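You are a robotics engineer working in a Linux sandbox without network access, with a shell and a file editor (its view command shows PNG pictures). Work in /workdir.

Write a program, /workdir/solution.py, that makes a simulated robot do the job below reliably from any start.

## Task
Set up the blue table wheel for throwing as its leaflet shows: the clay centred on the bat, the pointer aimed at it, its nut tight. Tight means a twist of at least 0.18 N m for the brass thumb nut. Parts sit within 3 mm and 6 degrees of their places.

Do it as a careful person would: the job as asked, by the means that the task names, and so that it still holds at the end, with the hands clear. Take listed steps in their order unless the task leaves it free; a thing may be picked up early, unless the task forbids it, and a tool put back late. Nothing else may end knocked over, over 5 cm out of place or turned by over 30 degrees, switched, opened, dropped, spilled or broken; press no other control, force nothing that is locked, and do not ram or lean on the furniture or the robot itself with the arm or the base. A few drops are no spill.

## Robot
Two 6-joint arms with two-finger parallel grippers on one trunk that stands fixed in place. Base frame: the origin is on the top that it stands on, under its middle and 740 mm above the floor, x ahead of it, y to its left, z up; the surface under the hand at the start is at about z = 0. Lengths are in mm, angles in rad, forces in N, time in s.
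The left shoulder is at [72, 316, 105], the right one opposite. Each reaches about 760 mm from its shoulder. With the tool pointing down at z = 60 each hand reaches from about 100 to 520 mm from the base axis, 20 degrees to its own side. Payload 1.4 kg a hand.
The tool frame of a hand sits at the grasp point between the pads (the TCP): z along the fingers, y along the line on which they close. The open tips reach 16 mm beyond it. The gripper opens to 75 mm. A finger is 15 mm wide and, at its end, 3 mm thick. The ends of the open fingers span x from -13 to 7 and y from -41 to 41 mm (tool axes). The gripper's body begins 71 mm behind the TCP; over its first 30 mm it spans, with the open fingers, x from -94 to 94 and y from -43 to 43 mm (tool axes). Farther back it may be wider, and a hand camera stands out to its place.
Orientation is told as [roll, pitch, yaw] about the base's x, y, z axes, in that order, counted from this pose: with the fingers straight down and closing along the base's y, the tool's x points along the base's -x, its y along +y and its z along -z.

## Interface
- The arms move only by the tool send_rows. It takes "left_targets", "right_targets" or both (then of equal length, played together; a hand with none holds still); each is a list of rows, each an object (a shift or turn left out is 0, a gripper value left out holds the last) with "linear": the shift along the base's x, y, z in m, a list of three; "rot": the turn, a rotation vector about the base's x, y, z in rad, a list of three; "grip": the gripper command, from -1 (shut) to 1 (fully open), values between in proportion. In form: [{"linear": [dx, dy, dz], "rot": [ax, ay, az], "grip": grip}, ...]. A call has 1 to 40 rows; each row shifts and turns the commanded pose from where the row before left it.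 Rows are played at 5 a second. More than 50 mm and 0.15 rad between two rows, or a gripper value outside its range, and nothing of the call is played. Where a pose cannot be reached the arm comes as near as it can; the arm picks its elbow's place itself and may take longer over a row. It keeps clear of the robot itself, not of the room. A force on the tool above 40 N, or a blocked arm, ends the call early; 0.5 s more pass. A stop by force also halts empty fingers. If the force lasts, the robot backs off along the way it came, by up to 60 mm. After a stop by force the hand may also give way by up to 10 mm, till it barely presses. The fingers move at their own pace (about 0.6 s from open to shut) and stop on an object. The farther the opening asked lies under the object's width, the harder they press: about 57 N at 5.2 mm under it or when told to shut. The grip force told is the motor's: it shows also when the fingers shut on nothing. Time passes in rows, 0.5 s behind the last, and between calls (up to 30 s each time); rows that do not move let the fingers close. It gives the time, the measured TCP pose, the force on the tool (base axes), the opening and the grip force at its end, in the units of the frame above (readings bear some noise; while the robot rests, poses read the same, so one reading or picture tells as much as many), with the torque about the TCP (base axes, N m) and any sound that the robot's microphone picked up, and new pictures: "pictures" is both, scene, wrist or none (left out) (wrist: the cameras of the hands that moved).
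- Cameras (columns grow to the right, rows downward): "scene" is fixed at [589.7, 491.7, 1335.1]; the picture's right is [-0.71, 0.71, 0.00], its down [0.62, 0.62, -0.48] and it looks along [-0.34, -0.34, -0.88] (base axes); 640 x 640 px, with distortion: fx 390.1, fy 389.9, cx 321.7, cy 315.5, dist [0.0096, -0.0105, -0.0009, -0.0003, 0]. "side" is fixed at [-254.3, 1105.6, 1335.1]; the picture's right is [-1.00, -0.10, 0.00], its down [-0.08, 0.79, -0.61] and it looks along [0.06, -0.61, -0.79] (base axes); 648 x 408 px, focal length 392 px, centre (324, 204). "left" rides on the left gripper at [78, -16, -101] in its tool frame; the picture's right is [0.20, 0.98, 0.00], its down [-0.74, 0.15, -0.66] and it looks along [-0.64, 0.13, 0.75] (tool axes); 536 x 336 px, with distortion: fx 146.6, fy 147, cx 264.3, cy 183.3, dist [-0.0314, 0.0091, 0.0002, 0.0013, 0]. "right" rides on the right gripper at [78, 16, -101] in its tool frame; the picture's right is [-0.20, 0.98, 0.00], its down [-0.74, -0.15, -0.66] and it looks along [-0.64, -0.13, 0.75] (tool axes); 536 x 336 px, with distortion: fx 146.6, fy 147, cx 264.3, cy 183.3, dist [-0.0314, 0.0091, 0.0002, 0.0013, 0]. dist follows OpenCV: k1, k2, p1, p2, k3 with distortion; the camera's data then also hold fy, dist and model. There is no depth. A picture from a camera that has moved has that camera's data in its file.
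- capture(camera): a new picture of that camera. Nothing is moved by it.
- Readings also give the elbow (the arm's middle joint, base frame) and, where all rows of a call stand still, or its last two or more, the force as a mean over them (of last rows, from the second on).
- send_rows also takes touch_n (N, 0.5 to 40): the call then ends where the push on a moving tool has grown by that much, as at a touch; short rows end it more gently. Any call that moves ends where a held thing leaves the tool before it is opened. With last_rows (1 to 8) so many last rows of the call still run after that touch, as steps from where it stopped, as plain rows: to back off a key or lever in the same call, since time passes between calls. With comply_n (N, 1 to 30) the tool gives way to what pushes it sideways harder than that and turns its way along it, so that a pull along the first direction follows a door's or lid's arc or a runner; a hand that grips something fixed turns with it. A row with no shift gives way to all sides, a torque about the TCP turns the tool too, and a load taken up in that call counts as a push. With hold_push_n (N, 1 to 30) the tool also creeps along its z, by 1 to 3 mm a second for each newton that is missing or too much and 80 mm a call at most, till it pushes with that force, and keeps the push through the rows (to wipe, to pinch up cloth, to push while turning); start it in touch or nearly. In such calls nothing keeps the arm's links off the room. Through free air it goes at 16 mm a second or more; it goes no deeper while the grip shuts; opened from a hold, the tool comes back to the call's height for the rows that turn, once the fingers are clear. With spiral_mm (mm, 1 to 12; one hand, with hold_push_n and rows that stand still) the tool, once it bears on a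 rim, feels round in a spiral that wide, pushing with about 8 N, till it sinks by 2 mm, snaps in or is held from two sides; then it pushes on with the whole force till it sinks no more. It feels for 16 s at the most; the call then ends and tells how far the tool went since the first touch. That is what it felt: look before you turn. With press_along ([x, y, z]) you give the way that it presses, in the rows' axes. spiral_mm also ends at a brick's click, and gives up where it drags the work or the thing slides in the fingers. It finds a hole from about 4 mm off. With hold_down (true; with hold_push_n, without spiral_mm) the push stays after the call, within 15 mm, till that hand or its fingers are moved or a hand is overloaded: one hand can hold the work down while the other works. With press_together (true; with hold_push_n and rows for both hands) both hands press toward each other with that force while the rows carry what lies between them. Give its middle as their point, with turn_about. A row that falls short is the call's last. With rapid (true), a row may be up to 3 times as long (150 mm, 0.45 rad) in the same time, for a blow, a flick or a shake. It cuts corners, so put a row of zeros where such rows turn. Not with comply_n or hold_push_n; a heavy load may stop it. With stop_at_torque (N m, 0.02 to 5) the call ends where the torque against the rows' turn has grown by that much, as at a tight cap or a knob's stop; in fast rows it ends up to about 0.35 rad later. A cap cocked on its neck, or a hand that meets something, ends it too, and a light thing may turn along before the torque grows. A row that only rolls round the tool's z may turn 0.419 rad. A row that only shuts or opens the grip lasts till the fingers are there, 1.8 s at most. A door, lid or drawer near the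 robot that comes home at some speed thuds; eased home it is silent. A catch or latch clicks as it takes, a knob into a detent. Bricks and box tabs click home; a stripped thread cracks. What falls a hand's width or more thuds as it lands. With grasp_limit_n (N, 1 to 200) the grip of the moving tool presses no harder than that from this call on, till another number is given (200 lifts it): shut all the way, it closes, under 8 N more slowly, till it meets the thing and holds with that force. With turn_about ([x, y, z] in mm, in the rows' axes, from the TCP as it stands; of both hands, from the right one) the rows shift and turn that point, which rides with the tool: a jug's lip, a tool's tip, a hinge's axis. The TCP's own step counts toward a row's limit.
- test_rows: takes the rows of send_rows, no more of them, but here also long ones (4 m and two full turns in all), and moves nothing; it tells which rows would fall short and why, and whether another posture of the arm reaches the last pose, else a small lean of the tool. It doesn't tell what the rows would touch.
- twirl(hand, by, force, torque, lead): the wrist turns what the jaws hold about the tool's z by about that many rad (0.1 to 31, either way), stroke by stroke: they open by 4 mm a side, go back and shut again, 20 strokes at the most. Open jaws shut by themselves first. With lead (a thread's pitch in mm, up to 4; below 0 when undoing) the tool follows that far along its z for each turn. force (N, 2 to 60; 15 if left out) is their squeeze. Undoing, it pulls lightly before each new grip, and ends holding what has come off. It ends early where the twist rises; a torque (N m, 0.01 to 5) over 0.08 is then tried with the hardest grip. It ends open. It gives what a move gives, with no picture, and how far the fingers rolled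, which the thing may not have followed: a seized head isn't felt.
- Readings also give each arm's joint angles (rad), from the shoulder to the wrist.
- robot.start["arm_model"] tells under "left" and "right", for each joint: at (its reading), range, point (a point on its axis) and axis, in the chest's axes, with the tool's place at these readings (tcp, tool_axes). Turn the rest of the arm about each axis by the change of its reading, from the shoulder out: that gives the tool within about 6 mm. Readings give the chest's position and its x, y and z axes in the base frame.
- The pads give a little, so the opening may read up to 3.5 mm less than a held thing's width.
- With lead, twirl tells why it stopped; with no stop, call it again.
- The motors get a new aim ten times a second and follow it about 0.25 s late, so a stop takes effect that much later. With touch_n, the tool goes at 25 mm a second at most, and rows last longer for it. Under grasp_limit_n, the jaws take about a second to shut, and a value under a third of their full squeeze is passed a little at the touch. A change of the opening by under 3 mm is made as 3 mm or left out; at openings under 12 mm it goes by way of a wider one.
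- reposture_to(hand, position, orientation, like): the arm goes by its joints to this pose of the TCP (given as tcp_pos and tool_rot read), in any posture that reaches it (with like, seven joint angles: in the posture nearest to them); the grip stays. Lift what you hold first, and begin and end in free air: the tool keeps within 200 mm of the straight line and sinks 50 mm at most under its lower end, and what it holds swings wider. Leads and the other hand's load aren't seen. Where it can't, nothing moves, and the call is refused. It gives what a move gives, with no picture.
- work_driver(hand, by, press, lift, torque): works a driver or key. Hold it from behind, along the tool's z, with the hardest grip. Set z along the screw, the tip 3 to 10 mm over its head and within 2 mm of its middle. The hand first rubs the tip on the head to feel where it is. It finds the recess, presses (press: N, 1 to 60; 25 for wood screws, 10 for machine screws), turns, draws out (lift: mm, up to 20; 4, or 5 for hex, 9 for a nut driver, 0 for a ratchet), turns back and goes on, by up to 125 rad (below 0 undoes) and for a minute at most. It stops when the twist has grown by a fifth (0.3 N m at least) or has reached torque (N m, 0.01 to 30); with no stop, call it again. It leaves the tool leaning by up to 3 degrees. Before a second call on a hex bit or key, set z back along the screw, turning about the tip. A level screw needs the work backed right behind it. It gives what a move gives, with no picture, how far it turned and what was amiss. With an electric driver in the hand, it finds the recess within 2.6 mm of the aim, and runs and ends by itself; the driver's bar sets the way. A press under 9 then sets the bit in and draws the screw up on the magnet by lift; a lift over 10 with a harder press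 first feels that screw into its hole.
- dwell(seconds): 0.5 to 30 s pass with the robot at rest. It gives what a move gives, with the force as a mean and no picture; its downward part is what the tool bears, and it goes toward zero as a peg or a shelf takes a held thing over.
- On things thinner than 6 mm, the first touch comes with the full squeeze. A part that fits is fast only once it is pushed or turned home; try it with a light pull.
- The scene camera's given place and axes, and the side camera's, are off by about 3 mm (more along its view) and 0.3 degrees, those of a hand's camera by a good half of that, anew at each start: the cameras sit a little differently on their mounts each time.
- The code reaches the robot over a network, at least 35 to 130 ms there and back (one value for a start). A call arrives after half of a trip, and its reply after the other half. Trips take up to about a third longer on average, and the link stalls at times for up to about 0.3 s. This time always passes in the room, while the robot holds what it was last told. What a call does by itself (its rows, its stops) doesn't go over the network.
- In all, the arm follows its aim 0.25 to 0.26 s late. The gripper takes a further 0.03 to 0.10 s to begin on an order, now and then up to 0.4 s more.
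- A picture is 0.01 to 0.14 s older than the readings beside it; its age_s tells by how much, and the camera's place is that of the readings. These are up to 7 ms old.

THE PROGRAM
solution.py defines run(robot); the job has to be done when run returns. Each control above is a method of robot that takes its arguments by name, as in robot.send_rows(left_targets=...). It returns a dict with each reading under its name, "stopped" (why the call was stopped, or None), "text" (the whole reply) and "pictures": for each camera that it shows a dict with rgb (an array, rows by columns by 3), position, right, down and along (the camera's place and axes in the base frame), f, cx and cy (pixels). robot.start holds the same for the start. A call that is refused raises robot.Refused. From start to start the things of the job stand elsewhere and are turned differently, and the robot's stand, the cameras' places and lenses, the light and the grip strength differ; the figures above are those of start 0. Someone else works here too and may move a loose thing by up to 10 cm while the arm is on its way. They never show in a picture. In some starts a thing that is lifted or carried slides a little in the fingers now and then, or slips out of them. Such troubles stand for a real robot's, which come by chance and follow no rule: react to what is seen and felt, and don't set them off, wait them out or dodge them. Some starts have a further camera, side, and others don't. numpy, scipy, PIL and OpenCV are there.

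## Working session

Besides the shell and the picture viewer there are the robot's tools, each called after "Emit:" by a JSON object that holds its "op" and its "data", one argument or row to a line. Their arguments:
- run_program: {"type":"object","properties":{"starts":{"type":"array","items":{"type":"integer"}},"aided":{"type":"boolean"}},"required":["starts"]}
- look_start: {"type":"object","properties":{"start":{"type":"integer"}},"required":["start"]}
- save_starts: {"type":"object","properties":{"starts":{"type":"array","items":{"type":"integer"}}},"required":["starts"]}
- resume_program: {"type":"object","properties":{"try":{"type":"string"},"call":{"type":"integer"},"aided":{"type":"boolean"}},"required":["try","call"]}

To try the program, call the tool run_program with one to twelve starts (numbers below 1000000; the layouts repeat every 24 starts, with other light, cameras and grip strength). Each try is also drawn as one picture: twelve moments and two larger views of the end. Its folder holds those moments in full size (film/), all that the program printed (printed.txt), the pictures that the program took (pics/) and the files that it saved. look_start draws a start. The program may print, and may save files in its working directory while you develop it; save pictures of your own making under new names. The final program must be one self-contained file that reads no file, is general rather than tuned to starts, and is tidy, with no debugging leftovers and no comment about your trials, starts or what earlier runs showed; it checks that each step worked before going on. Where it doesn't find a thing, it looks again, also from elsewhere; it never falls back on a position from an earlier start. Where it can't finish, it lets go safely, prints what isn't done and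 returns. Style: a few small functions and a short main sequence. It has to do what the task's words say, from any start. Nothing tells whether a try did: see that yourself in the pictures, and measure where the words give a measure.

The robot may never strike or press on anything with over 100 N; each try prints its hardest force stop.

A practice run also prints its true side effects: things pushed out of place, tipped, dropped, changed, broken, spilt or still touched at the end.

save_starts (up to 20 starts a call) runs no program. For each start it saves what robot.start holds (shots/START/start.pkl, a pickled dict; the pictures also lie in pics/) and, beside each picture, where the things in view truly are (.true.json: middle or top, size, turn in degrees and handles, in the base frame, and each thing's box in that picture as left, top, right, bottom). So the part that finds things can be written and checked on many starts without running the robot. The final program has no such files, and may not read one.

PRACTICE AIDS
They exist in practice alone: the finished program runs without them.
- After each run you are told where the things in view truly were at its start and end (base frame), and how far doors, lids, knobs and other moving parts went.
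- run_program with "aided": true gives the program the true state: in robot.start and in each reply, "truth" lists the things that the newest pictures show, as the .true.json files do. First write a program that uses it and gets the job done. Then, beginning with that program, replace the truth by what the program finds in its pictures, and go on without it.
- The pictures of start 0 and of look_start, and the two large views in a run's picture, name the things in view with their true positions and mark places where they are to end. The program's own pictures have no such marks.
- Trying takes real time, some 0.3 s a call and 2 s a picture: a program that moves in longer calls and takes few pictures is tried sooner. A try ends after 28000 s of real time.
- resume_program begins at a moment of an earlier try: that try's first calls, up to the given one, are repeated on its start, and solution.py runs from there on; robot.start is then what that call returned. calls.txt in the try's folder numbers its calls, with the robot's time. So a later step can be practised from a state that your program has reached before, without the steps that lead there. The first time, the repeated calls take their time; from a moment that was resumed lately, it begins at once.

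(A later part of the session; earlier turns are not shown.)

```bash
cd /workdir && cat src/40_*.py src/50_*.py
```

```text
# ----------------------------------------------------------------- the filter

class Belief:
    """Small corrections to all poses and to both arms' models, with their covariance."""

    def __init__(self):
        self.mean, self.cov = np.zeros(0), np.zeros((0, 0))

    def add(self, sigma):
        n = len(self.mean)
        self.mean, self.cov = np.pad(self.mean, (0, len(sigma))), np.pad(self.cov, (0, len(sigma)))
        index = np.arange(n, n + len(sigma))
        self.fade(index, 0, sigma)
        return index

    def fade(self, index, keep, sigma):
        """Keeps this share of what is known about some corrections."""
        self.mean[index] *= keep
        self.cov[index] *= np.reshape(keep, (-1, 1))
        self.cov[:, index] *= keep
        self.cov[index, index] += (1 - np.square(keep)) * np.square(sigma)

    def learn(self, H, error, sigma):
        """Takes in that H times the change of the corrections is the error, give or take sigma."""
        gain = self.cov @ H.T @ inv(H @ self.cov @ H.T + np.diag(np.square(sigma)))
        self.mean = self.mean + gain @ error
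        self.cov = self.cov - gain @ H @ self.cov


class Body:
    """Something with a pose, on the table or riding on a parent."""

    def __init__(self, belief, T, sigma=(), parent=None, shape=None, name=''):
        self.belief, self.T, self.parent, self.shape, self.name = belief, T, parent, shape, name
        self.index = belief.add(sigma)

    @property
    def local(self):
        return self.T @ step(self.belief.mean[self.index]) if len(self.index) else self.T

    @property
    def pose(self):
        return self.parent.pose @ self.local if self.parent else self.local

    @property
    def held(self):
        return isinstance(self.parent, Arm)

    def jacobian(self):
        J = self.parent.jacobian() if self.parent else np.zeros((6, len(self.belief.mean)))
        if len(self.index):
            J[:, self.index] += adjoint(self.pose)
        return J

    def motion_against(self, other):
        """How the corrections move this body against another, in this body's axes."""
        return adjoint(inv(self.pose)) @ (self.jacobian() - (other.jacobian() if other else 0))

    def put(self, T, sigma, parent=None):
        """Forgets the old pose for a new one, given against the parent."""
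        self.T, self.parent = T, parent
        self.belief.fade(self.index, 0, sigma)

    def attach(self, parent):
        """From now on the body rides on the parent, where it is."""
        belief, F = self.belief, np.eye(len(self.belief.mean))
        F[self.index] = self.motion_against(parent)
        self.T, self.parent = (inv(parent.pose) if parent else np.eye(4)) @ self.pose, parent
        belief.mean[self.index] = 0
        belief.cov = F @ belief.cov @ F.T

    def loosen(self, sigma, frame):
        """The body may have moved by about sigma in the frame's axes."""
        A = adjoint(inv(self.pose) @ frame)
        self.belief.cov[np.ix_(self.index, self.index)] += A * np.square(sigma) @ A.T

    def settle(self, T, sigma, frame, other=None):
        """The body is known to lie at T against the other, give or take sigma in the frame's axes."""
        H = adjoint(inv(frame) @ self.pose) @ self.motion_against(other)
        self.belief.learn(H, offset(np.eye(4), inv(frame) @ T @ inv(self.pose) @ frame), sigma)


# --------------------------------------------------------------------- vision

SEEN = 0.35  # the least share of a thing's edges that must be found in a picture
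THERE = 0.45  # and the share that shows it to be still in its place
SWELL = 1.0  # pixels
BLURS = (8, 8, 5, 3, 2, 1)
SURPRISE = np.array([2, 2, 2, 0.01, 0.01, 0.01])


def gradients(image):
    return [cv2.Sobel(np.float32(image), -1, *order, scale=1 / 8) for order in ((1, 0), (0, 1))]


def gain_for(picture):
    """The factor that brings a camera's edges to a standard strength."""
    return float(70 / np.percentile(norm(np.dstack(gradients(picture['rgb'])), axis=2), 98))


class Match(NamedTuple):
    fit: float      # the share of the edges in sight that were found
    support: float  # how many these are
    pose: np.ndarray
    move: np.ndarray
    information: np.ndarray
    pull: np.ndarray


class View:
    """A picture, with the camera's body and the things that may block its sight."""

    def __init__(self, picture, gain, camera, hand, things, balls):
        self.gain, self.camera, self.hand, self.things, self.balls = gain, camera, hand, things, balls
        self.image = picture['rgb'].astype(np.float32)
        self.size = np.array(self.image.shape[1::-1])
        self.focal = np.array([picture['f'], picture.get('fy', picture['f'])])
        self.centre = np.array([picture['cx'], picture['cy']])
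        self.dist = picture.get('dist', np.zeros(5))

    def pixels(self, points):
        """Where points, given in the camera's frame, lie in the picture."""
        depth = np.maximum(points[..., 2], 1e-3)
        x, y = (points[..., 0] / depth).clip(-3, 3), (points[..., 1] / depth).clip(-3, 3)
        k1, k2, p1, p2, k3 = self.dist
        r = np.minimum(x * x + y * y, 5)
        gain = 1 + r * (k1 + r * (k2 + r * k3))
        return np.stack([x * gain + 2 * p1 * x * y + p2 * (r + 2 * x * x),
                         y * gain + p1 * (r + 2 * y * y) + 2 * p2 * x * y], -1) * self.focal + self.centre

    def covers(self, uv):
        return ((uv > 2) & (uv < self.size - 3)).all(-1)

    def in_sight(self, body, points):
        """Which of the points, given in the base frame, are in the picture and not hidden by another body."""
        camera = self.camera.pose
        Q = place(inv(camera), points)
        seen = self.covers(self.pixels(Q)) & (Q[:, 2] > 20)
        for ball in self.balls[norm(self.balls[:, :3] - camera[:3, 3], axis=1) < norm(Q, axis=1).max(initial=0) + 40]:
            seen &= ~crosses(camera[:3, 3], points, ball[:3], ball[3])
        for other in self.hand + self.things:
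            if other is not body and seen.any():
                to_other = inv(other.pose)
                seen[seen] = ~other.shape.hides(place(to_other, camera[:3, 3]), place(to_other, points[seen]))
        return seen

    def edges(self, body, T):
        """The creases and outlines that are in sight with the body at T."""
        E, eye = body.shape.edges, place(inv(T), self.camera.pose[:3, 3])
        rays = eye - E[:, :3]
        E = E[((E[:, 6:9] * E[:, 9:]).sum(1) < 0.6) | ((rays * E[:, 6:9]).sum(1) * (rays * E[:, 9:]).sum(1) < 0)]
        E = E[self.in_sight(body, place(T, E[:, :3]))]
        return E[~body.shape.hides(eye, E[:, :3])] if body.shape.grow < 0 else E

    def project(self, E, T):
        """The edges' pixels, normals and weights, and how a motion of their body shifts the pixels."""
        T = inv(self.camera.pose) @ T
        Q = place(T, E[:, :3])
        uv = self.pixels(Q)
        along = self.pixels(Q + E[:, 3:6] @ T[:3, :3].T) - uv
        slope = np.stack([(self.pixels(Q + 0.1 * axis) - uv) * 10 for axis in T[:3, :3].T], 2)
        return (uv, unit(along) @ [[0, 1], [-1, 0]], np.minimum(norm(along, axis=1), 2.5) / 2.5,
                np.concatenate([slope, np.cross(E[:, None, :3], slope)], 2))

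    def edge_maps(self):
        """For each blur and each of eight directions: how near each pixel is to such an edge."""
        gx, gy = gradients(self.image * self.gain)
        xx, xy, yy = [(a * b).sum(2) for a, b in ((gx, gx), (gx, gy), (gy, gy))]
        power = [c * c * xx + 2 * c * s * xy + s * s * yy for c, s in np.float32([np.cos(turns(16)), np.sin(turns(16))]).T[:8]]
        strength = [p / (p + 50) * (p / (xx + yy + 1)) ** 3 for p in power]
        return {r: np.array([cv2.GaussianBlur(cv2.dilate(s, np.ones((r | 1, r | 1))), (0, 0), r / 2) -
                             0.6 * cv2.blur(cv2.dilate(s, np.ones((r | 1, r | 1))), (31, 31)) for s in strength])
                for r in set(BLURS)}

    def search(self, E, T, doubt):
        """Of the motions that the doubt allows, the one that brings the edges onto those in the picture."""
        uv, across, weight, J = self.project(E[::len(E) // 160 + 1], T)
        way = np.round(np.arctan2(across[:, 1], across[:, 0]) * 8 / np.pi).astype(int) % 8
        normal, firm = np.einsum('ni,nij->nj', across, J), inv(doubt)
        chance, weight = np.random.default_rng(0), weight / weight.sum()
        moves = chance.normal(size=(3000, 6)) @ np.linalg.cholesky(doubt).T
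        for r in BLURS:
            u, v = [(uv[:, k] + 0.5 + moves @ J[:, k].T).astype(int).clip(0, self.size[k] - 1) for k in (0, 1)]
            best = moves[np.argsort(0.003 * (moves @ firm * moves).sum(1) - self.edge_maps[r][way, v, u] @ weight)[:100]]
            spread = inv(4 * firm + normal.T * weight @ normal / (0.3 * r) ** 2)
            moves = np.vstack([best, np.repeat(best, 14, 0) + chance.normal(size=(1400, 6)) @ np.linalg.cholesky(spread).T])
        return best[0]

    def nearest_edge(self, uv, across, reach):
        """The distance across to the likeliest edge at each pixel, and the edge's strength."""
        s = np.arange(-reach.max() - 1, reach.max() + 1.1, 0.5)
        grid, along = uv[:, None] + across[:, None] * s[:, None], across[:, None, ::-1] * [1, -1]
        profile = sum(cv2.remap(self.image, np.float32(grid + k * along), None, cv2.INTER_CUBIC,
                                borderMode=cv2.BORDER_REPLICATE) for k in (-0.9, 0, 0.9)) / 3
        slope = norm(profile[:, 2:] - profile[:, :-2], axis=2) * self.gain
        a, b, c = slope[:, :-2], slope[:, 1:-1], slope[:, 2:]
        where = s[2:-2] + 0.25 * (c - a) / np.maximum(2 * b - a - c, 1e-6)
        b = b * ((b > a) & (b >= c) & (np.abs(where) < reach[:, None]))
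        best = np.arange(len(uv)), (np.minimum(b, 25) * np.exp(-(s[2:-2] / reach[:, None]) ** 2)).argmax(1)
        return where[best] * (b[best] > 0), b[best] ** 2 / (b[best] ** 2 + 100)

    def refine(self, body, move, doubt, reaches):
        """Fits the body to the nearest edges, starting from a motion of it."""
        for k, reach in enumerate(reaches):
            T = body.pose @ step(move)
            if k % 4 == 0:
                E = self.edges(body, T)
            if len(E) < 6:
                return Match(0.0, 0.0, T, move, np.zeros((6, 6)), np.zeros(6))
            uv, across, length, J = self.project(E, T)
            J = np.einsum('ni,nij->nj', across, J)
            reach = 1.6 + np.minimum(2.5 * np.sqrt((J @ doubt * J).sum(1)), reach)
            miss, strength = self.nearest_edge(uv, across, reach)
            weight = length * strength / ((0.3 * reach) ** 2 + miss ** 2)
            # Blur makes a thing look stouter or slimmer, which must not be taken for its distance.
            swell = (unit(J[:, :3]) * unit(E[:, 6:9] + E[:, 9:])).sum(1)
            J = J - np.outer(swell, swell * weight @ J) / (swell ** 2 @ weight + 1 / SWELL ** 2)
            information, pull = J.T * weight @ J, J.T * weight @ miss
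            last, move = move, np.linalg.solve(inv(doubt) + information, pull + information @ move)
        fit = np.average(strength * (np.abs(miss) < 0.9), weights=length)
        # Errors that many edges share set a floor under what one picture can tell.
        ray, size = place(inv(T), self.camera.pose[:3, 3]) - body.shape.middle, norm(uv.std(0)) + 1
        floor = np.diag([0.08 ** 2] * 3 + [(0.15 / size) ** 2] * 3)
        floor[:3, :3] += np.outer(ray, ray) * (0.25 / size) ** 2
        A = adjoint(pose(body.shape.middle)) * max(1, 0.75 / (fit + 0.01)) ** 3
        soften = inv(np.eye(6) + information @ A @ floor @ A.T)
        return Match(fit, fit * length.sum(), T, last, soften @ information, soften @ pull)

    def match(self, body, thorough):
        """The best fit near the body's pose; a thorough one also tries farther off."""
        A = body.motion_against(self.camera)
        doubt = A @ body.belief.cov @ A.T + 1e-4 * np.diag(SURPRISE ** 2)
        best = self.refine(body, np.zeros(6), doubt, (8, 6, 4, 3, 2, 1, 0.5, 0))
        if thorough and 0 < best.fit < 0.8:
            doubt = 2 * doubt + np.diag(SURPRISE ** 2) * (not body.held)
            other = self.refine(body, self.search(self.edges(body, body.pose), body.pose, doubt), doubt, (2, 2, 1, 1, 0.5, 0))
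            if other.fit > best.fit + 0.04 and other.support > best.support:
                return other
        return best

    def observe(self, body, thorough=False, match=None):
        """Corrects the belief by the body's edges; gives the share of them that fits."""
        match, belief = match or self.match(body, thorough), body.belief
        if match.fit > SEEN:
            prior, seen = belief.mean.copy(), inv(self.camera.pose) @ match.pose
            for _ in range(3):
                A = body.motion_against(self.camera)
                gain = belief.cov @ A.T @ inv(np.eye(6) + match.information @ A @ belief.cov @ A.T)
                error = offset(np.eye(4), inv(body.pose) @ self.camera.pose @ seen) + A @ (belief.mean - prior)
                belief.mean = prior + gain @ (match.pull + match.information @ error)
            cov = belief.cov - gain @ match.information @ A @ belief.cov
            belief.cov = (cov + cov.T) / 2
        return match.fit
```

```bash
cd /workdir && cat src/60_*.py src/70_*.py
```

```text
# ------------------------------------------------------------------- the arms

PLAY = np.array([0.0025, 0.002, 0.002, 0.003, 0.004, 0.004])
# Joint offsets, sag for each N m, play, and the shift and turn of the arm's foot and of its tool.
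MODEL_SIGMA = np.r_[[0.01, 0.01, 0.015, 0.025, 0.035, 0.035], [0.001, 0.002, 0.004, 0.012, 0.012, 0.012], PLAY,
                    [2, 2, 1.5, 0.01, 0.015, 0.005], [2, 2, 2, 0.01, 0.01, 0.015]]
NO_LOAD = (0, 0, 0), 0.0


def rows_along(poses, grip):
    rows = [offset(A, B) for A, B in zip(poses, poses[1:])]
    return [dict(linear=list(v[:3] / 1000), rot=list(v[3:]), **({} if grip is None else {'grip': grip})) for v in rows]


def grip_for(opening):
    return None if opening is None else float(np.clip(opening / 37.5 - 1, -1, 1))


def room(balls, solids, spare=0.0):
    """The least gap from the balls to the table and the solids, as a share of the gap that they need."""
    points, size, need = balls[:, :3], balls[:, 3], 0.5 + balls[:, 3] / 3 + spare
    least = ((points[:, 2] - size) / need).min()
    for entry in solids:
        if isinstance(entry, np.ndarray):
            gap = (cdist(points, entry[:, :3]) - entry[:, 3]).min(1)
            least = min(least, ((gap - size) / need).min())
            continue
        to_solid, middle, solid = entry
        near = norm(points - middle, axis=1) < solid.radius + size + need
        if near.any():
            least = min(least, ((solid.gap(place(to_solid, points[near])) - size[near]) / need[near]).min())
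    return min(least, 1.0)


class Arm:
    """An arm and its hand. Its pose is where the tool truly is, its reading what the motors tell."""

    def __init__(self, cell, side):
        self.cell, self.side, self.belief = cell, side, cell.belief
        self.chain = Chain(1 if side == 'right' else -1)
        self.index = self.belief.add(MODEL_SIGMA)
        self.payload, self.q = NO_LOAD, np.zeros(6)
        self.fingers = {s: Body(self.belief, np.eye(4), parent=self, shape=FINGERS[s], name='finger') for s in FINGERS}
        self.palm = Body(self.belief, np.eye(4), parent=self, shape=PALM, name='palm')
        self.read(cell.robot.start)
        picture = cell.robot.start['pictures'][side]
        camera = pose(picture['position'])
        camera[:3, :3] = Rotation.from_matrix(np.transpose([picture[k] for k in ('right', 'down', 'along')])).as_matrix()
        self.camera = Body(self.belief, inv(self.reading) @ camera, [1.7] * 3 + [0.003] * 3, self)
        self.gain, self.parked = gain_for(picture), self.bulk(self.lookout(-25 * self.chain.sign))

    def read(self, reply):
        self.reading = pose(reply[self.side + '_tcp_pos'], Rotation.from_euler('xyz', reply[self.side + '_tool_rot']).as_rotvec()) @ DOWN
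        self.opening, self.force = reply[self.side + '_grip_width'], np.array(reply[self.side + '_contact_force'])
        self.twist = reply[self.side + '_wrist_torque'][2]
        q, _ = self.chain.joints(self.reading)
        self.belief.fade(self.index[12:18], np.exp(-np.abs(q - self.q) / 0.15), PLAY)
        self.q, self.frames = q, self.chain.frames(q)
        self.loads = self.chain.loads(self.frames, self.payload)
        for side, finger in self.fingers.items():
            finger.T = pose(side * self.opening / 2 * Y)

    def true_pose(self, q, loads):
        offsets, sag, play, foot, tip = self.belief.mean[self.index].reshape(5, 6)
        return step(foot) @ self.chain.frames(q + offsets + sag * loads + play)[6] @ step(tip)

    @property
    def pose(self):
        return self.true_pose(self.q, self.loads)

    def jacobian(self):
        J, screws = np.zeros((6, len(self.belief.mean))), self.chain.screws(self.frames)
        J[:, self.index] = np.hstack([screws, screws * self.loads, screws, np.eye(6), adjoint(self.pose)])
        return J

    def aim(self, T):
        """The reading at which the tool truly is at T."""
        A = T
        for _ in range(3):
            q, _ = self.chain.joints(A)
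            frames = self.chain.frames(q)
            A = frames[6] @ inv(self.true_pose(q, self.chain.loads(frames, self.payload))) @ T
        return A

    def balls(self, frames=None, T=None, opening=None):
        """Balls that fill the arm and its hand, as they are or with the tool at T."""
        frames, T = (self.frames, self.pose) if frames is None else (frames, T)
        hand = place_balls(T, hand_balls(round(self.opening if opening is None else opening), self.chain.sign))
        return np.vstack([hand] + [place_balls(frames[k], balls) for k, balls in ARM_BALLS.items()])

    def lookout(self, azimuth):
        """The frames with the hand high over the top and its camera looking down."""
        return self.chain.frames(np.array([self.chain.sign * azimuth * DEG, 0, 1.25, 1.5, np.pi / 2, 0]))

    def bulk(self, frames):
        """Balls that the other arm keeps out of when this one stands so."""
        upper_arm = place_balls(frames[1], np.array([(0, 0, z, 40) for z in range(0, 300, 66)]))
        return np.vstack([self.balls(frames, frames[6], 75)[-17:], upper_arm]) + [0, 0, 0, 65]

    @property
    def other(self):
        return next(arm for arm in self.cell.arms if arm is not self)

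    @property
    def held(self):
        return [thing for thing in self.cell.things if thing.parent is self]

    def ease(self, T, opening, solids):
        """How well the arm can stand with its tool at T: 1 is in comfort, below 0 not at all."""
        q, margin = self.chain.joints(T)
        if -0.05 < margin < 0.25:
            q, margin = self.chain.joints(self.aim(T))
        if margin < 0.03:
            return margin - 0.03
        return min((margin - 0.03) / 0.15, room(self.balls(self.chain.frames(q), T, opening), solids + [self.other.parked]))

    def travel(self, T, opening=None):
        """Goes to the true pose T in an arc by the joints, clear of everything."""
        for _ in range(3):
            stopped = self.send([self.chain.frames(q)[6] for q in self.route(T, opening)[1:]], opening)['stopped']
            if not stopped or norm(offset(self.pose, T)[:3]) < 15:
                return
        raise Failed(f'the {self.side} arm was held up on its way ({stopped})')

    def route(self, T, opening):
        """Tries ever higher arcs until one has room."""
        goal, margin = self.chain.joints(self.aim(T))
        if margin < -0.1:
            raise Failed(f'the {self.side} arm cannot reach its goal')
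        solids, chance = self.cell.solids(self.held) + [self.other.bulk(self.other.frames)], np.random.default_rng(0)
        best = -np.inf, None
        for rise in np.linspace(0, 1.6, 120):
            high = chance.uniform([-0.7, 0.7, 1.0], [0.3, 1.3, 1.5])
            knots = self.q + np.outer([0, *chance.uniform([0, 0.7], [0.3, 1]), 1] if rise else [0, 1 / 3, 2 / 3, 1], goal - self.q)
            knots[1:3, 1:5] += rise * chance.uniform(0.3, 1, (2, 1)) * (np.r_[high, np.pi / 2] - knots[1:3, 1:5])
            path = self.arc(knots)
            best = max(best, (self.clearance(path, max(self.opening, opening or 0), solids), path), key=lambda b: b[0])
            if best[0] > 0.85:
                break
        if best[0] < -0.1:
            raise Failed(f'no clear way for the {self.side} arm')
        log('   route', round(best[0], 2), round(rise, 2))
        return best[1]

    def arc(self, knots):
        """Postures along the curve that four postures span, a row apart, slow at both ends."""
        def curve(n):
            t = np.linspace(0, 1, n + 1)[:, None]
            t = t - 0.7 * np.sin(2 * np.pi * t) / (2 * np.pi)
            blend = np.hstack([(1 - t) ** 3, 3 * t * (1 - t) ** 2, 3 * t * t * (1 - t), t ** 3])
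            return (blend @ knots).clip(LOWER + 0.01, UPPER - 0.01)
        poses = [self.chain.frames(q)[6] for q in curve(12)]
        steps = np.array([offset(A, B) for A, B in zip(poses, poses[1:])])
        return curve(int(12 * max(norm(steps[:, :3], axis=1).max() / 40, norm(steps[:, 3:], axis=1).max() / 0.125)) + 2)

    def clearance(self, path, opening, solids):
        """The room for the arm and its load along a path; it needs more, the farther it is from the ends."""
        frames = [self.chain.frames(q) for q in path]
        load = [np.c_[place(part.local, part.shape.points), np.zeros(len(part.shape.points))] for part in self.held]
        balls, spare = [], []
        for q, F in zip(path[1:], frames[1:]):
            T = self.true_pose(q, self.chain.loads(F, self.payload))
            away = min(norm(offset(F[6], end[6]) * [1, 1, 1, 80, 80, 80]) for end in (frames[0], frames[-1]))
            balls.append(np.vstack([self.balls(F, T, opening)] + [place_balls(T, b) for b in load]))
            spare.append(np.full(len(balls[-1]), min(0.3 * away, 16)))
        return room(np.vstack(balls), solids, np.concatenate(spare))

    def call(self, control, **options):
        reply = getattr(self.cell.robot, control)(**options)
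        for arm in self.cell.arms:
            arm.read(reply)
        return reply

    def send(self, readings, opening=None, **options):
        """Goes through these readings, a row to each; gives the last reply."""
        rows = rows_along([self.reading, *readings], grip_for(opening))
        for k in range(0, len(rows), 40):
            width, reply = self.opening, self.call('send_rows', **{self.side + '_targets': rows[k:k + 40]}, **options)
            if self.held and (self.opening < width / 2 or 'left the tool' in (reply['stopped'] or '')):
                raise Lost(f'the {self.held[0].name} slipped out of the fingers')
            if reply['stopped']:
                break
        return reply

    def move(self, T, opening=None, pace=25, **options):
        """Goes straight to the true pose T, by pace mm a row."""
        v = offset(self.reading, self.aim(T))
        n = int(max(norm(v[:3]) / pace, norm(v[3:]) / 0.12)) + 1
        return self.send([shifted(self.reading, v * (k + 1) / n) for k in range(n)], opening, **options)

    def reach(self, T, within=0.7, **options):
        """Moves to T and takes up what the soft joints leave undone."""
        for share in (1, 0.7, 0.6, 0.6, 0.5):
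            reply = self.move(between(self.pose, T, share), **options)
            if reply['stopped'] or norm(offset(self.pose, T) * [1, 1, 0.6, 40, 40, 40]) < within:
                break
        return reply

    def grip(self, opening, **options):
        return self.send([self.reading], opening, **options)

    def view(self, picture=None):
        """A new picture, tied to the posture in which it was taken."""
        picture = picture or self.grip(None, pictures='wrist')['pictures'][self.side]
        still, others = copy.copy(self), self.other.balls()
        camera, *hand = bodies = [copy.copy(body) for body in (self.camera, self.palm, *self.fingers.values())]
        for body in bodies:
            body.parent = still
        return View(picture, self.gain, camera, hand, self.cell.things, others[others[:, 3] > 8])

    def look(self, *wanted, view=None):
        """Takes a picture and learns from all that it shows; gives how well each thing fits."""
        view = view or self.view()
        if self.opening > 60 and not self.held:
            for finger in view.hand[1:]:
                view.observe(finger)
        eye = self.camera.pose[:3, 3]
        near = [b for b in self.cell.things if b not in wanted and norm(b.pose[:3, 3] - eye) < 450 + b.shape.radius]
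        return {body: view.observe(body, body in wanted) for body in [*wanted, *near]}


# ------------------------------------------------------------ finding the parts

NO_EDGES = np.zeros((0, 12))
# What stands round the wheel and must be left alone: its leaflet, the other kit and that kit's leaflet.
BENCH = Shape(Solid(np.vstack([block(110, 216, 0, 0, 316), block(36, 216, 285, 285, 390)])),
              *[Solid(rod(24, 0, top, x, -500)) for x, top in ((-120, 11), (-42, 11), (36, 11), (115, 39))],
              Solid(block(140, 35, 0, 75, 0, -595)), Solid(block(160, 100, 0, 200, 0, -750)),
              Solid(np.vstack([block(120, 220, 0, 0, 296, -760), block(40, 220, 290, 290, 376, -760)])), edges=NO_EDGES)
TRUNK = Shape(Solid(block(40, 40, 0, 900)), *[Solid(points) for y in (300, -300) for points in
                                               (block(40, 105, 0, 12, 60, y), rod(45, 0, 160, 60, y))], edges=NO_EDGES)
REST = Shape(Solid(block(42, 55, -28, -0.5)), edges=NO_EDGES)
IN_RACK = [('pin', (-50, 0, 30)), ('pin', (-5, 0, 30)), ('post', (45, 0, 4))]
TOP = np.array([(20, -520), (780, 950)])
GRID = 3
TONES = np.array([(1 / 3, 1 / 3, 1 / 3), (1, -1.22, 0.22), (0.133, 1.133, -0.867)])


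class Looks(NamedTuple):
    """How a part shows on the top. Colours are brightness, redness and yellowness against the top's."""
    colour: tuple
    spread: tuple
    level: float          # the height of its outline over its origin
    headings: np.ndarray  # those that look different
    feet: tuple = (0,)    # the heights at which it may lie


LOOKS = {
    'wheel': Looks((-0.2, -0.62, -0.76), (1, 0.35, 0.4), DECK, np.arange(-40, 41, 10) * DEG),
    'pan': Looks((0.5, -0.115, -0.16), (0.9, 0.06, 0.18), 20, turns(24)),
    'head': Looks((0.6, -0.13, -0.22), (0.6, 0.06, 0.15), 20, turns(18) / 2),
    'bat': Looks((-0.3, 0.6, -0.16), (1, 0.3, 0.3), 9, turns(18) / 2, (28, 0)),
    'rack': Looks((0.3, 0, 0.16), (0.45, 0.06, 0.1), 30, turns(36)),
    'pointer': Looks((-1.3, -0.05, -0.85), (0.9, 0.3, 0.45), 7, turns(36)),
    'ball': Looks((-0.1, -0.08, 0.25), (0.8, 0.045, 0.15), 22, turns(1)),
    'nut': Looks((-0.45, -0.08, 0.8), (0.8, 0.25, 0.45), 10, turns(1)),
}


@functools.lru_cache
def stencil(name, heading):
    """Weights that are positive on a part's outline from above and negative round it."""
    shape, gap = SHAPES[name], round(LOOKS[name].level / 2.5 / GRID)
    n = int(norm(shape.points[:, :2], axis=1).max() / GRID) + gap + 4
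    points = np.stack(np.mgrid[-n:n + 1, -n:n + 1, -1:0], -1).reshape(-1, 3) * GRID @ spin(heading)[:3, :3]
    inside = shape.hides(3000 * Z, points).reshape(2 * n + 1, -1)
    away = cv2.distanceTransform(np.uint8(~inside), cv2.DIST_L2, 5)
    ring = (away > gap) & (away <= gap + 3)
    return inside / inside.sum() - 0.8 * ring / ring.sum()


def plane(level, low, high):
    """A grid of points at one height between two corners."""
    x, y = np.mgrid[low[0]:high[0]:GRID, low[1]:high[1]:GRID]
    return np.stack([x, y, np.full(x.shape, level)], -1)


def sharpness(view, points):
    """How well the picture shows these points of the top; 0 where something known hides the top."""
    eye = view.camera.pose[:3, 3]
    rays = points.reshape(-1, 3) - eye
    weight = (-rays[:, 2] * 500 ** 2 / norm(rays, axis=1) ** 3) ** 2
    weight *= (rays[:, 2] < 0) & (weight > 0.03)
    weight[weight > 0] *= view.in_sight(None, eye + (rays * (0.5 - eye[2]) / rays[:, 2:])[weight > 0])
    return np.minimum(weight, 2).reshape(points.shape[:-1])


def tones(view, points):
    uv = np.float32(view.pixels(place(inv(view.camera.pose), points)))
    return np.log(cv2.remap(view.image, uv, None, cv2.INTER_LINEAR) + 8) @ TONES.T


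def top_colour(view):
    points = plane(0, *TOP)[::4, ::4]
    seen, colour = tones(view, points)[sharpness(view, points) > 0], np.array([4.45, 0.18, 2.46])
    for width in (0.07, 0.06, 0.04, 0.04):
        alike = (np.abs(seen - colour) < [1, width, 2 * width]).all(1)
        colour = np.median(seen[alike], 0) if alike.any() else colour
    return colour


def guesses(views, name, corners):
    """The few poses at which a part's outline covers its colour best, each with its score."""
    looks, maps = LOOKS[name], []
    for foot in looks.feet:
        points, likeness, total = plane(foot + looks.level, *corners), 0, 0.05
        for view in views:
            weight = cv2.resize(sharpness(view, points[1::3, 1::3]), points.shape[1::-1])
            off = (tones(view, points) - top_colour(view) - looks.colour) / looks.spread
            likeness += weight * np.exp(-np.square(np.square(off)).sum(2))
            total += weight
        maps.append([cv2.filter2D(np.float32(likeness / total), -1, stencil(name, a), borderType=cv2.BORDER_CONSTANT)
                     for a in looks.headings])
    scores = np.array(maps)
    least = max(0.15, 0.75 * scores.max())
    for _ in range(4):
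        f, k, i, j = np.unravel_index(scores.argmax(), scores.shape)
        if scores[f, k, i, j] > least:
            yield pose([*points[i, j, :2], looks.feet[f]], looks.headings[k] * Z), scores[f, k, i, j]
        scores[f, np.cos(looks.headings - looks.headings[k]) > 0.95, max(i - 6, 0):i + 7, max(j - 6, 0):j + 7] = 0


class Cell:
    """The robot, the things that it has seen and those that it still misses."""

    def __init__(self, robot):
        self.robot, self.belief = robot, Belief()
        self.things = [Body(self.belief, np.eye(4), shape=TRUNK)]
        self.arms = [Arm(self, side) for side in ('left', 'right')]
        self.missing = [Body(self.belief, None, np.ones(6), shape=SHAPES[name], name=name)
                        for name in ('wheel', 'head', 'pan', 'pan', 'bat', 'rack', 'pointer', 'ball', 'nut')]

    def named(self, name):
        return [thing for thing in self.things if thing.name == name]

    def solids(self, without=()):
        posed = [(thing.pose, solid) for thing in self.things if thing not in without for solid in thing.shape.solids]
        return [(inv(T), place(T, solid.middle), solid) for T, solid in posed]

    def seek(self, views, corners=TOP):
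        """Looks for the missing parts in these pictures, between two corners on the top."""
        sigma = [6, 6, 0.2, 0.002, 0.002, 0.12]
        for part in list(self.missing):
            if part.name != 'wheel' and not self.named('wheel'):
                break
            best = 0, None, []
            for T, score in guesses(views, part.name, corners):
                part.put(T, sigma)
                worth = {view: sharpness(view, place(T, part.shape.points)).mean() for view in views}
                good = sorted([view for view in views if worth[view] > 0.1 * max(worth.values())], key=worth.get)[::-1]
                fit = np.mean([view.match(part, True).fit for view in good[:2]] or 0)
                log('      cand', part.name, show(T), round(score, 2), round(fit, 2), len(good))
                if fit > (0.2 if part.name == 'ball' else 0.45):
                    best = max(best, (fit + score, T, good), key=lambda b: b[0])
            if best[0]:
                part.put(best[1], sigma)
                first, *rest = best[2]
                match = first.match(part, True)
                part.loosen([50, 50, 0, 0, 0, 0.3], part.pose)
                first.observe(part, match=match)
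                for view in rest:
                    view.observe(part, True)
                self.enter(part)

    def enter(self, part):
        """Adds a part that was found, and what goes with it."""
        self.missing.remove(part)
        self.things.append(part)
        if part.name == 'wheel':
            self.things.append(Body(self.belief, np.eye(4), parent=part, shape=BENCH))
        if part.name == 'bat' and part.pose[2, 3] > 20 and not self.named('rest'):
            self.things.append(Body(self.belief, part.pose, shape=REST, name='rest'))
        if part.name == 'rack' and not self.named('post'):
            part.shape = SHAPES['bare rack']
            self.things += [Body(self.belief, pose(at), [0.5, 0.5, 0.2, 0.01, 0.01, 0.03], part, SHAPES[name], name)
                            for name, at in IN_RACK]

    def lose(self, part):
        self.things.remove(part)
        self.missing.append(part)
```

```bash
cd /workdir && cat src/75_*.py src/80_*.py
```

```text
# --------------------------------------------------------------------- grasps

PAD = np.array([(7.1, 0, -40), (7.1, 0, 16), (-3.5, 0, 16), (-53, 0, -40)])


def pinch(point, heading, tilt, depth, lean=0.0):
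    """The tool with its pads centred on a point and reaching some depth below it."""
    outline = place(tool((0, 0, 0), 0, tilt), PAD)
    low = outline[:, 2].argmin()
    z = outline[low, 2] + depth
    x = np.mean([np.interp(z, side[:, 2], side[:, 0]) for side in (outline[low::-1], outline[low:])])
    return pose(point, heading * Z) @ spin(lean, X) @ tool((-x, 0, -z), 0, tilt)


class Grasp(NamedTuple):
    tool: np.ndarray   # in the part's frame
    point: np.ndarray  # between the pads
    width: float
    cost: float


def grasps(spots, width, depth, tilts, best_tilt):
    """All pinches at the spots (point, heading, lean, cost)."""
    return [Grasp(pinch(point, heading, tilt * DEG, depth, lean), np.array(point), width, cost + abs(tilt - best_tilt) / 120)
            for point, heading, lean, cost in spots for tilt in tilts]


def around(point, n, first=0.0, cost=0.0):
    return [(point, first + a, 0, cost) for a in turns(n)]


class Kind(NamedTuple):
    """How a part is handled."""
    grasps: list
    gap: float       # from each open finger to the part
    force: float     # the most that it is squeezed with
    mass: float
    symmetry: int    # how many turns about its axis look the same
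    sink: float      # how far it goes down onto its seat
    leans: tuple = (0,)  # how far askew the fingers may take it


KINDS = {
    'pan': Kind(grasps([((118.6 * np.cos(a), 118.6 * np.sin(a), 32), a + side * np.pi / 2, side * 0.185, abs(a - np.pi / 2) / 3)
                        for a in np.arange(30, 151, 10) * DEG for side in (1, -1)], 3.8, 14, range(-10, 51, 10), 15),
                12, 200, 0.15, 1, 16),
    'head': Kind(grasps(around((0, 0, 20), 2, np.pi / 2), 51, 10, range(0, 51, 5), 20), 8.5, 200, 0.4, 2, 18),
    'pin': Kind(grasps(around((0, 0, 5), 24), 12, 3, range(0, 61, 10), 10), 9, 200, 0, 24, 12),
    'bat': Kind(grasps(around((69.5, 0, 9), 2, np.pi / 2) + around((-69.5, 0, 9), 2, np.pi / 2), 17, 7.5, range(-5, 56, 5), 15),
                7.5, 200, 0.2, 2, 10),
    'ball': Kind(grasps(around((0, 0, 19), 24), 52, 8, range(0, 51, 10), 15), 12, 6, 0.12, 24, 0),
    'post': Kind(grasps([spot for z in (50, 65, 80, 100) for spot in around((0, 0, z), 4, 0, z / 400)], 12, 10, range(30, 81, 5), 45),
                 19, 200, 0.05, 4, 30),
    'pointer': Kind(grasps(around((0, 0, 8), 2), 22, 5.5, range(-10, 56, 5), 20) +
                    grasps([spot for x in (30, 45, 60) for spot in around((x, 0, 5), 2, 0, x / 150)], 12, 3.5, range(-10, 56, 5), 20),
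                    8, 200, 0.02, 1, 26, (0, 0.1, -0.1, 0.2, -0.2)),
    'nut': Kind(grasps(around((0, 0, 8.5), 24), 26.4, 4.5, range(10, 56, 5), 25), 10, 200, 0.05, 24, 5),
}


def backed_off(T, name):
    """Where the open hand waits before it takes a part, and goes after it has let go."""
    return lifted(T, 10) @ pose(-50 * Z) if name == 'post' else lifted(T, 50 if name == 'ball' else 32)


def like(T, name):
    return [T @ spin(a) for a in turns(KINDS[name].symmetry)]


class Hold(NamedTuple):
    merit: float
    arm: Arm
    grasp: Grasp
    opening: float
    askew: np.ndarray  # the tool in the part's frame as the fingers shut


class Planner:
    """Chooses the hand and the grasp for a part."""

    def __init__(self, cell, part):
        self.cell, self.part, self.kind = cell, part, KINDS[part.name]
        self.solids, self.known = cell.solids([part]), {}

    def ease(self, hold, T, rise):
        key = hold.arm.side, hold.opening, rise, (T.round(2) + 0.0).tobytes()
            ease = 1.0
            for at in (T, lifted(T, max(rise + 7, 16)), backed_off(T, self.part.name) if self.part.name == 'post' else T):
                if ease > 0:
                    ease = min(ease, hold.arm.ease(at, hold.opening, self.solids))
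            self.known[key] = ease

    def sift(self, holds, poses, rise, taking=False):
        """Those of the holds that also serve at one of the poses, best first."""
        rated = [(hold, max(self.ease(hold, T @ (hold.askew if taking else hold.grasp.tool), rise) for T in poses)) for hold in holds]
        return sorted([hold._replace(merit=min(hold.merit, ease - hold.grasp.cost)) for hold, ease in rated if ease > 0],
                      key=lambda hold: -hold.merit)

    def holds(self, leans=(0,)):
        for grasp, lean, arm in itertools.product(self.kind.grasps, leans, self.cell.arms):
            opening = grasp.width + 2 * self.kind.gap
            askew = pose(grasp.point + abs(lean) * grasp.width / 2 * Z, lean * X) @ pose(-grasp.point) @ grasp.tool
            yield Hold(1 - grasp.cost - 2 * abs(lean), arm, grasp, opening, askew)

    def plan(self, seats, spots):
        """(merit, hold, spot): the next hold, and where to put the part down if it can't go to a seat in one."""
        first = self.sift(self.holds(self.kind.leans), [self.part.pose], self.kind.sink, taking=True)
        best = max([(hold.merit, hold, None) for hold in self.sift(first, seats, self.kind.sink)[:1]] + [(-9, None, None)],
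                   key=lambda way: way[0])
        if best[0] < 0.3 and first:
            last = self.sift(self.holds(), seats, self.kind.sink)
            for spot in filter(self.is_free, spots):
                onward = self.sift(last[:12], [spot], 0)
                hither = onward and onward[0].merit - 0.35 > best[0] and self.sift(first[:30], like(spot, self.part.name), 0)
                if hither and min(hither[0].merit, onward[0].merit) - 0.35 > best[0]:
                    best = min(hither[0].merit, onward[0].merit) - 0.35, hither[0], spot
        return best

    def is_free(self, spot):
        points = place(lifted(spot, 16), self.part.shape.points)
        return room(np.c_[points, np.zeros(len(points))], self.solids, 15) > 0.95


# ------------------------------------------------------------------- handling

def grasped(hold, part):
    """The pads have centred the part and lined it up with themselves."""
    arm = hold.arm
    part.attach(arm)
    part.loosen([0.3, 2, 0.3, 0.1, 0.01, 0.05], arm.pose)
    part.settle(arm.pose @ inv(hold.grasp.tool), [9, 0.3, 9, 0.015, 1, 0.015], arm.pose, arm)
    arm.payload = place(part.local, part.shape.middle), KINDS[part.name].mass


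def may_slide(hold, part, sink=1.5, turn=0.005):
    """A held part may sink in the fingers and droop round the line between them."""
    pads = place(part.pose, hold.grasp.point)
    lever = norm((place(part.pose, part.shape.middle) - pads)[:2])
    part.loosen([0.1, 0.1, sink, 0.002, 0.002, 0.002], pose(pads))
    part.loosen([0, 0, 0, 0, turn + lever / 1500, 0], pose(pads - hold.arm.pose[:3, 3]) @ hold.arm.pose)


def park(arm):
    T = arm.lookout(-25 * arm.chain.sign)[6]
    if norm(offset(arm.pose, T)[:3]) > 30:
        arm.travel(T)


def survey(cell):
    """Looks over the whole top, and once more from other places if a part is still missing."""
    left, right = cell.arms
    for rounds in (((left, 30), (left, -5), (left, -50), (right, 45), (right, 10)),
                   ((right, -10), (right, 28), (right, -25), (left, -28), (left, 12), (left, 50))):
        views = []
        for arm, azimuth in rounds:
            if arm.other.q[0] > 0.3:
                park(arm.other)
            arm.travel(arm.lookout(azimuth)[6], 75)
            views.append(arm.view())
            arm.look(view=views[-1])
        cell.seek(views)
        if not cell.missing:
            return
    raise Failed('not found: ' + ', '.join(part.name for part in cell.missing))


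def viewpoints(cell, point):
    """Arms and poses from which to look at a point, the easiest first."""
    solids, rated = cell.solids(), []
    for arm, heading, tilt in itertools.product(cell.arms, turns(12), (10, 25, 40)):
        T = tool(point, heading, tilt * DEG) @ pose(-190 * Z)
        rated.append((arm.ease(T, 75, solids) - tilt / 100, arm, T))
    return [(arm, T) for ease, arm, T in sorted(rated, key=lambda r: -r[0]) if ease > -0.2]


def find_again(cell, part):
    """Looks for a part round the place where it was last, then everywhere."""
    point = place(part.pose, part.shape.middle) * [1, 1, 0]
    cell.lose(part)
    views = []
    for arm, T in viewpoints(cell, point)[:6:2]:
        park(arm.other)
        arm.travel(T, 75)
        views.append(arm.view())
        arm.look(view=views[-1])
        cell.seek(views, point[:2] + [[-230], [230]])
        if not cell.missing:
            return
    survey(cell)


def take(hold, part):
    """Picks the part up and draws it clear of where it lay."""
    arm, kind = hold.arm, KINDS[part.name]
    rack = [part.parent] if part.parent in arm.cell.named('rack') else []
    park(arm.other)
    arm.travel(backed_off(part.pose @ hold.askew, part.name), hold.opening)
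    for share in (1, 0.55):
        if max(fit for body, fit in arm.look(*rack, part).items() if body in (*rack, part)) < THERE:
            raise Lost(f'the {part.name} is not where it was')
        T = part.pose @ hold.askew
        arm.reach(between(T, backed_off(T, part.name), share), 1.5)
    arm.look(part)
    arm.reach(part.pose @ hold.askew, pace=6, touch_n=10)
    arm.look(part)
    arm.grip(0, grasp_limit_n=kind.force)
    if abs(arm.opening - hold.grasp.width) > 6 or arm.opening < 2:
        raise Lost(f'the fingers missed the {part.name}')
    grasped(hold, part)
    arm.move(lifted(arm.pose, kind.sink + 6), pace=6)
    arm.move(lifted(arm.pose, 15))
    may_slide(hold, part)
    arm.look(part)


class Placing:
    """A held part on its way to a seat on a base; without a base the seat is on the top."""

    def __init__(self, hold, part, base, seat):
        self.hold, self.arm, self.part, self.base, self.seat = hold, hold.arm, part, base, seat
        self.rim = KINDS[part.name].sink if base else 0

    def over(self, height):
        return lifted(self.base.pose @ self.seat if self.base else self.seat, height)

    @property
    def miss(self):
        return offset(self.over(0), self.part.pose)

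    def tool(self, height):
        return self.over(height) @ inv(self.part.local)

    def look(self):
        return self.arm.look(self.part, *[self.base] * bool(self.base))[self.part]

    def bumped(self, turn):
        """Looks after a touch, which may rock a loose base and turn a round part in the fingers."""
        if self.base and self.base.parent:
            self.base.loosen([0.2, 0.2, 0, 0.02, 0.02, 0.01], self.base.pose)
        if self.part.held and KINDS[self.part.name].symmetry > 4:
            may_slide(self.hold, self.part, 0.2, turn)
        return self.look()

    def arrive(self):
        self.arm.travel(self.tool(self.rim + 16))
        may_slide(self.hold, self.part)

    def hover(self):
        for height in (9, 3):
            self.look()
            self.arm.reach(self.tool(self.rim + height), 0.3 + height / 8, pace=5)
        self.look()

    def touch_down(self, depth=4, force=5):
        self.arm.move(self.tool(-depth), pace=2, touch_n=force)
        self.bumped(0.02)
        log('   left', self.miss[:3])

    def bears_on_rim(self):
        """The height at which the part stopped tells its distance better than the camera does."""
        sight = self.part.pose[:3, 3] - self.arm.camera.pose[:3, 3]
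        self.part.loosen([0, 0, 2, 0, 0, 0], pose(turn=Rotation.align_vectors([sight], [Z])[0].as_rotvec()))
        self.part.settle(self.over(self.rim), [99, 99, 0.4, 9, 9, 9], self.over(0), self.base)
        log('   left on rim', self.miss[:3])

    def feel(self):
        self.arm.send([self.arm.reading] * 3, hold_push_n=8, spiral_mm=3, press_along=[0, 0, -1])
        self.bumped(0.06)
        log('   left after spiral', self.miss[:3])

    def is_within(self, height):
        return self.miss[2] < height and norm(self.miss[:2]) < 5

    def insert(self):
        """Lowers the part, and feels for its hole where it bears on the rim."""
        home = min(2.5, self.rim / 3)
        for _ in range(6):
            self.hover()
            self.touch_down()
            if self.miss[2] > self.rim - 1.5:
                self.bears_on_rim()
                if norm(self.miss[:2]) < 2:
                    self.feel()
            for force in (7, 9, 11):
                if self.is_within(self.rim - 1.5) and not self.is_within(home):
                    self.arm.move(self.tool(self.miss[2] + 1))
                    self.touch_down(force=force)
            if self.is_within(home):
                return
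            self.arm.move(lifted(self.arm.pose, self.rim + 9 - self.miss[2]), pace=4)
            self.bumped(0.01)
        raise Failed(f'the {self.part.name} does not go into its place')

    def stand(self):
        self.hover()
        self.touch_down(0.5, 3)

    def let_go(self):
        arm, part = self.arm, self.part
        log('   SEAT', self.miss * [1, 1, 1, 57, 57, 57])
        part.attach(self.base)
        arm.payload = NO_LOAD
        arm.grip(self.hold.opening)
        arm.move(backed_off(arm.pose, part.name), pace=10)
        part.put(self.seat, [1.5, 1.5, 1, 0.02, 0.02, 0.03], self.base)
        fit = self.bumped(0)
        log('   FREE', self.miss * [1, 1, 1, 57, 57, 57])
        if fit < SEEN:
            raise Lost(f'the {part.name} is not where it was put')


def spots_for(cell, part):
    """Places beside the wheel where a part may wait."""
    wheel = cell.named('wheel')[0].pose
    return [pose(place(wheel, np.array([x, y, 0])) * [1, 1, 0], a * Z) @ pose(-part.shape.middle * [1, 1, 0])
            for x, y in ((0, 220), (-100, -235), (-40, -215)) for a in turns(24)[:24 // KINDS[part.name].symmetry]]


def fetch(cell, part, base, seat):
    """Brings a part to just over its seat, if need be by way of a free spot."""
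    for _ in range(3):
        planner = Planner(cell, part)
        merit, hold, spot = planner.plan(like(base.pose @ seat, part.name), spots_for(cell, part))
        if hold is None:
            break
        log('PLAN', part.name, hold.arm.side, round(merit, 2), spot is not None, show(hold.grasp.tool))
        take(hold, part)
        ways = [Placing(hold, part, base if spot is None else None, T) for T in like(seat if spot is None else spot, part.name)]
        placing = max(ways, key=lambda way: planner.ease(hold, way.over(0) @ hold.grasp.tool, way.rim))
        placing.arrive()
        if spot is None:
            return placing
        placing.stand()
        placing.let_go()
    raise Failed(f'neither hand can take the {part.name} to its place')


def install(cell, part, base, seat):
    """Puts a part on its seat and sees that it sits there."""
    for _ in range(6):
        try:
            placing = fetch(cell, part, base, seat)
            if placing.rim:
                placing.insert()
            else:
                placing.stand()
            placing.let_go()
            if norm(placing.miss[:3]) < (3.5 if placing.rim else 1.8):
                return
            log('NOTE off its seat')
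        except Lost as e:
            log('NOTE', e)
            for arm in cell.arms:
                if arm.held:
                    arm.held[0].attach(None)
                    arm.payload = NO_LOAD
            find_again(cell, part)
    raise Failed(f'the {part.name} does not stay in its place')
```

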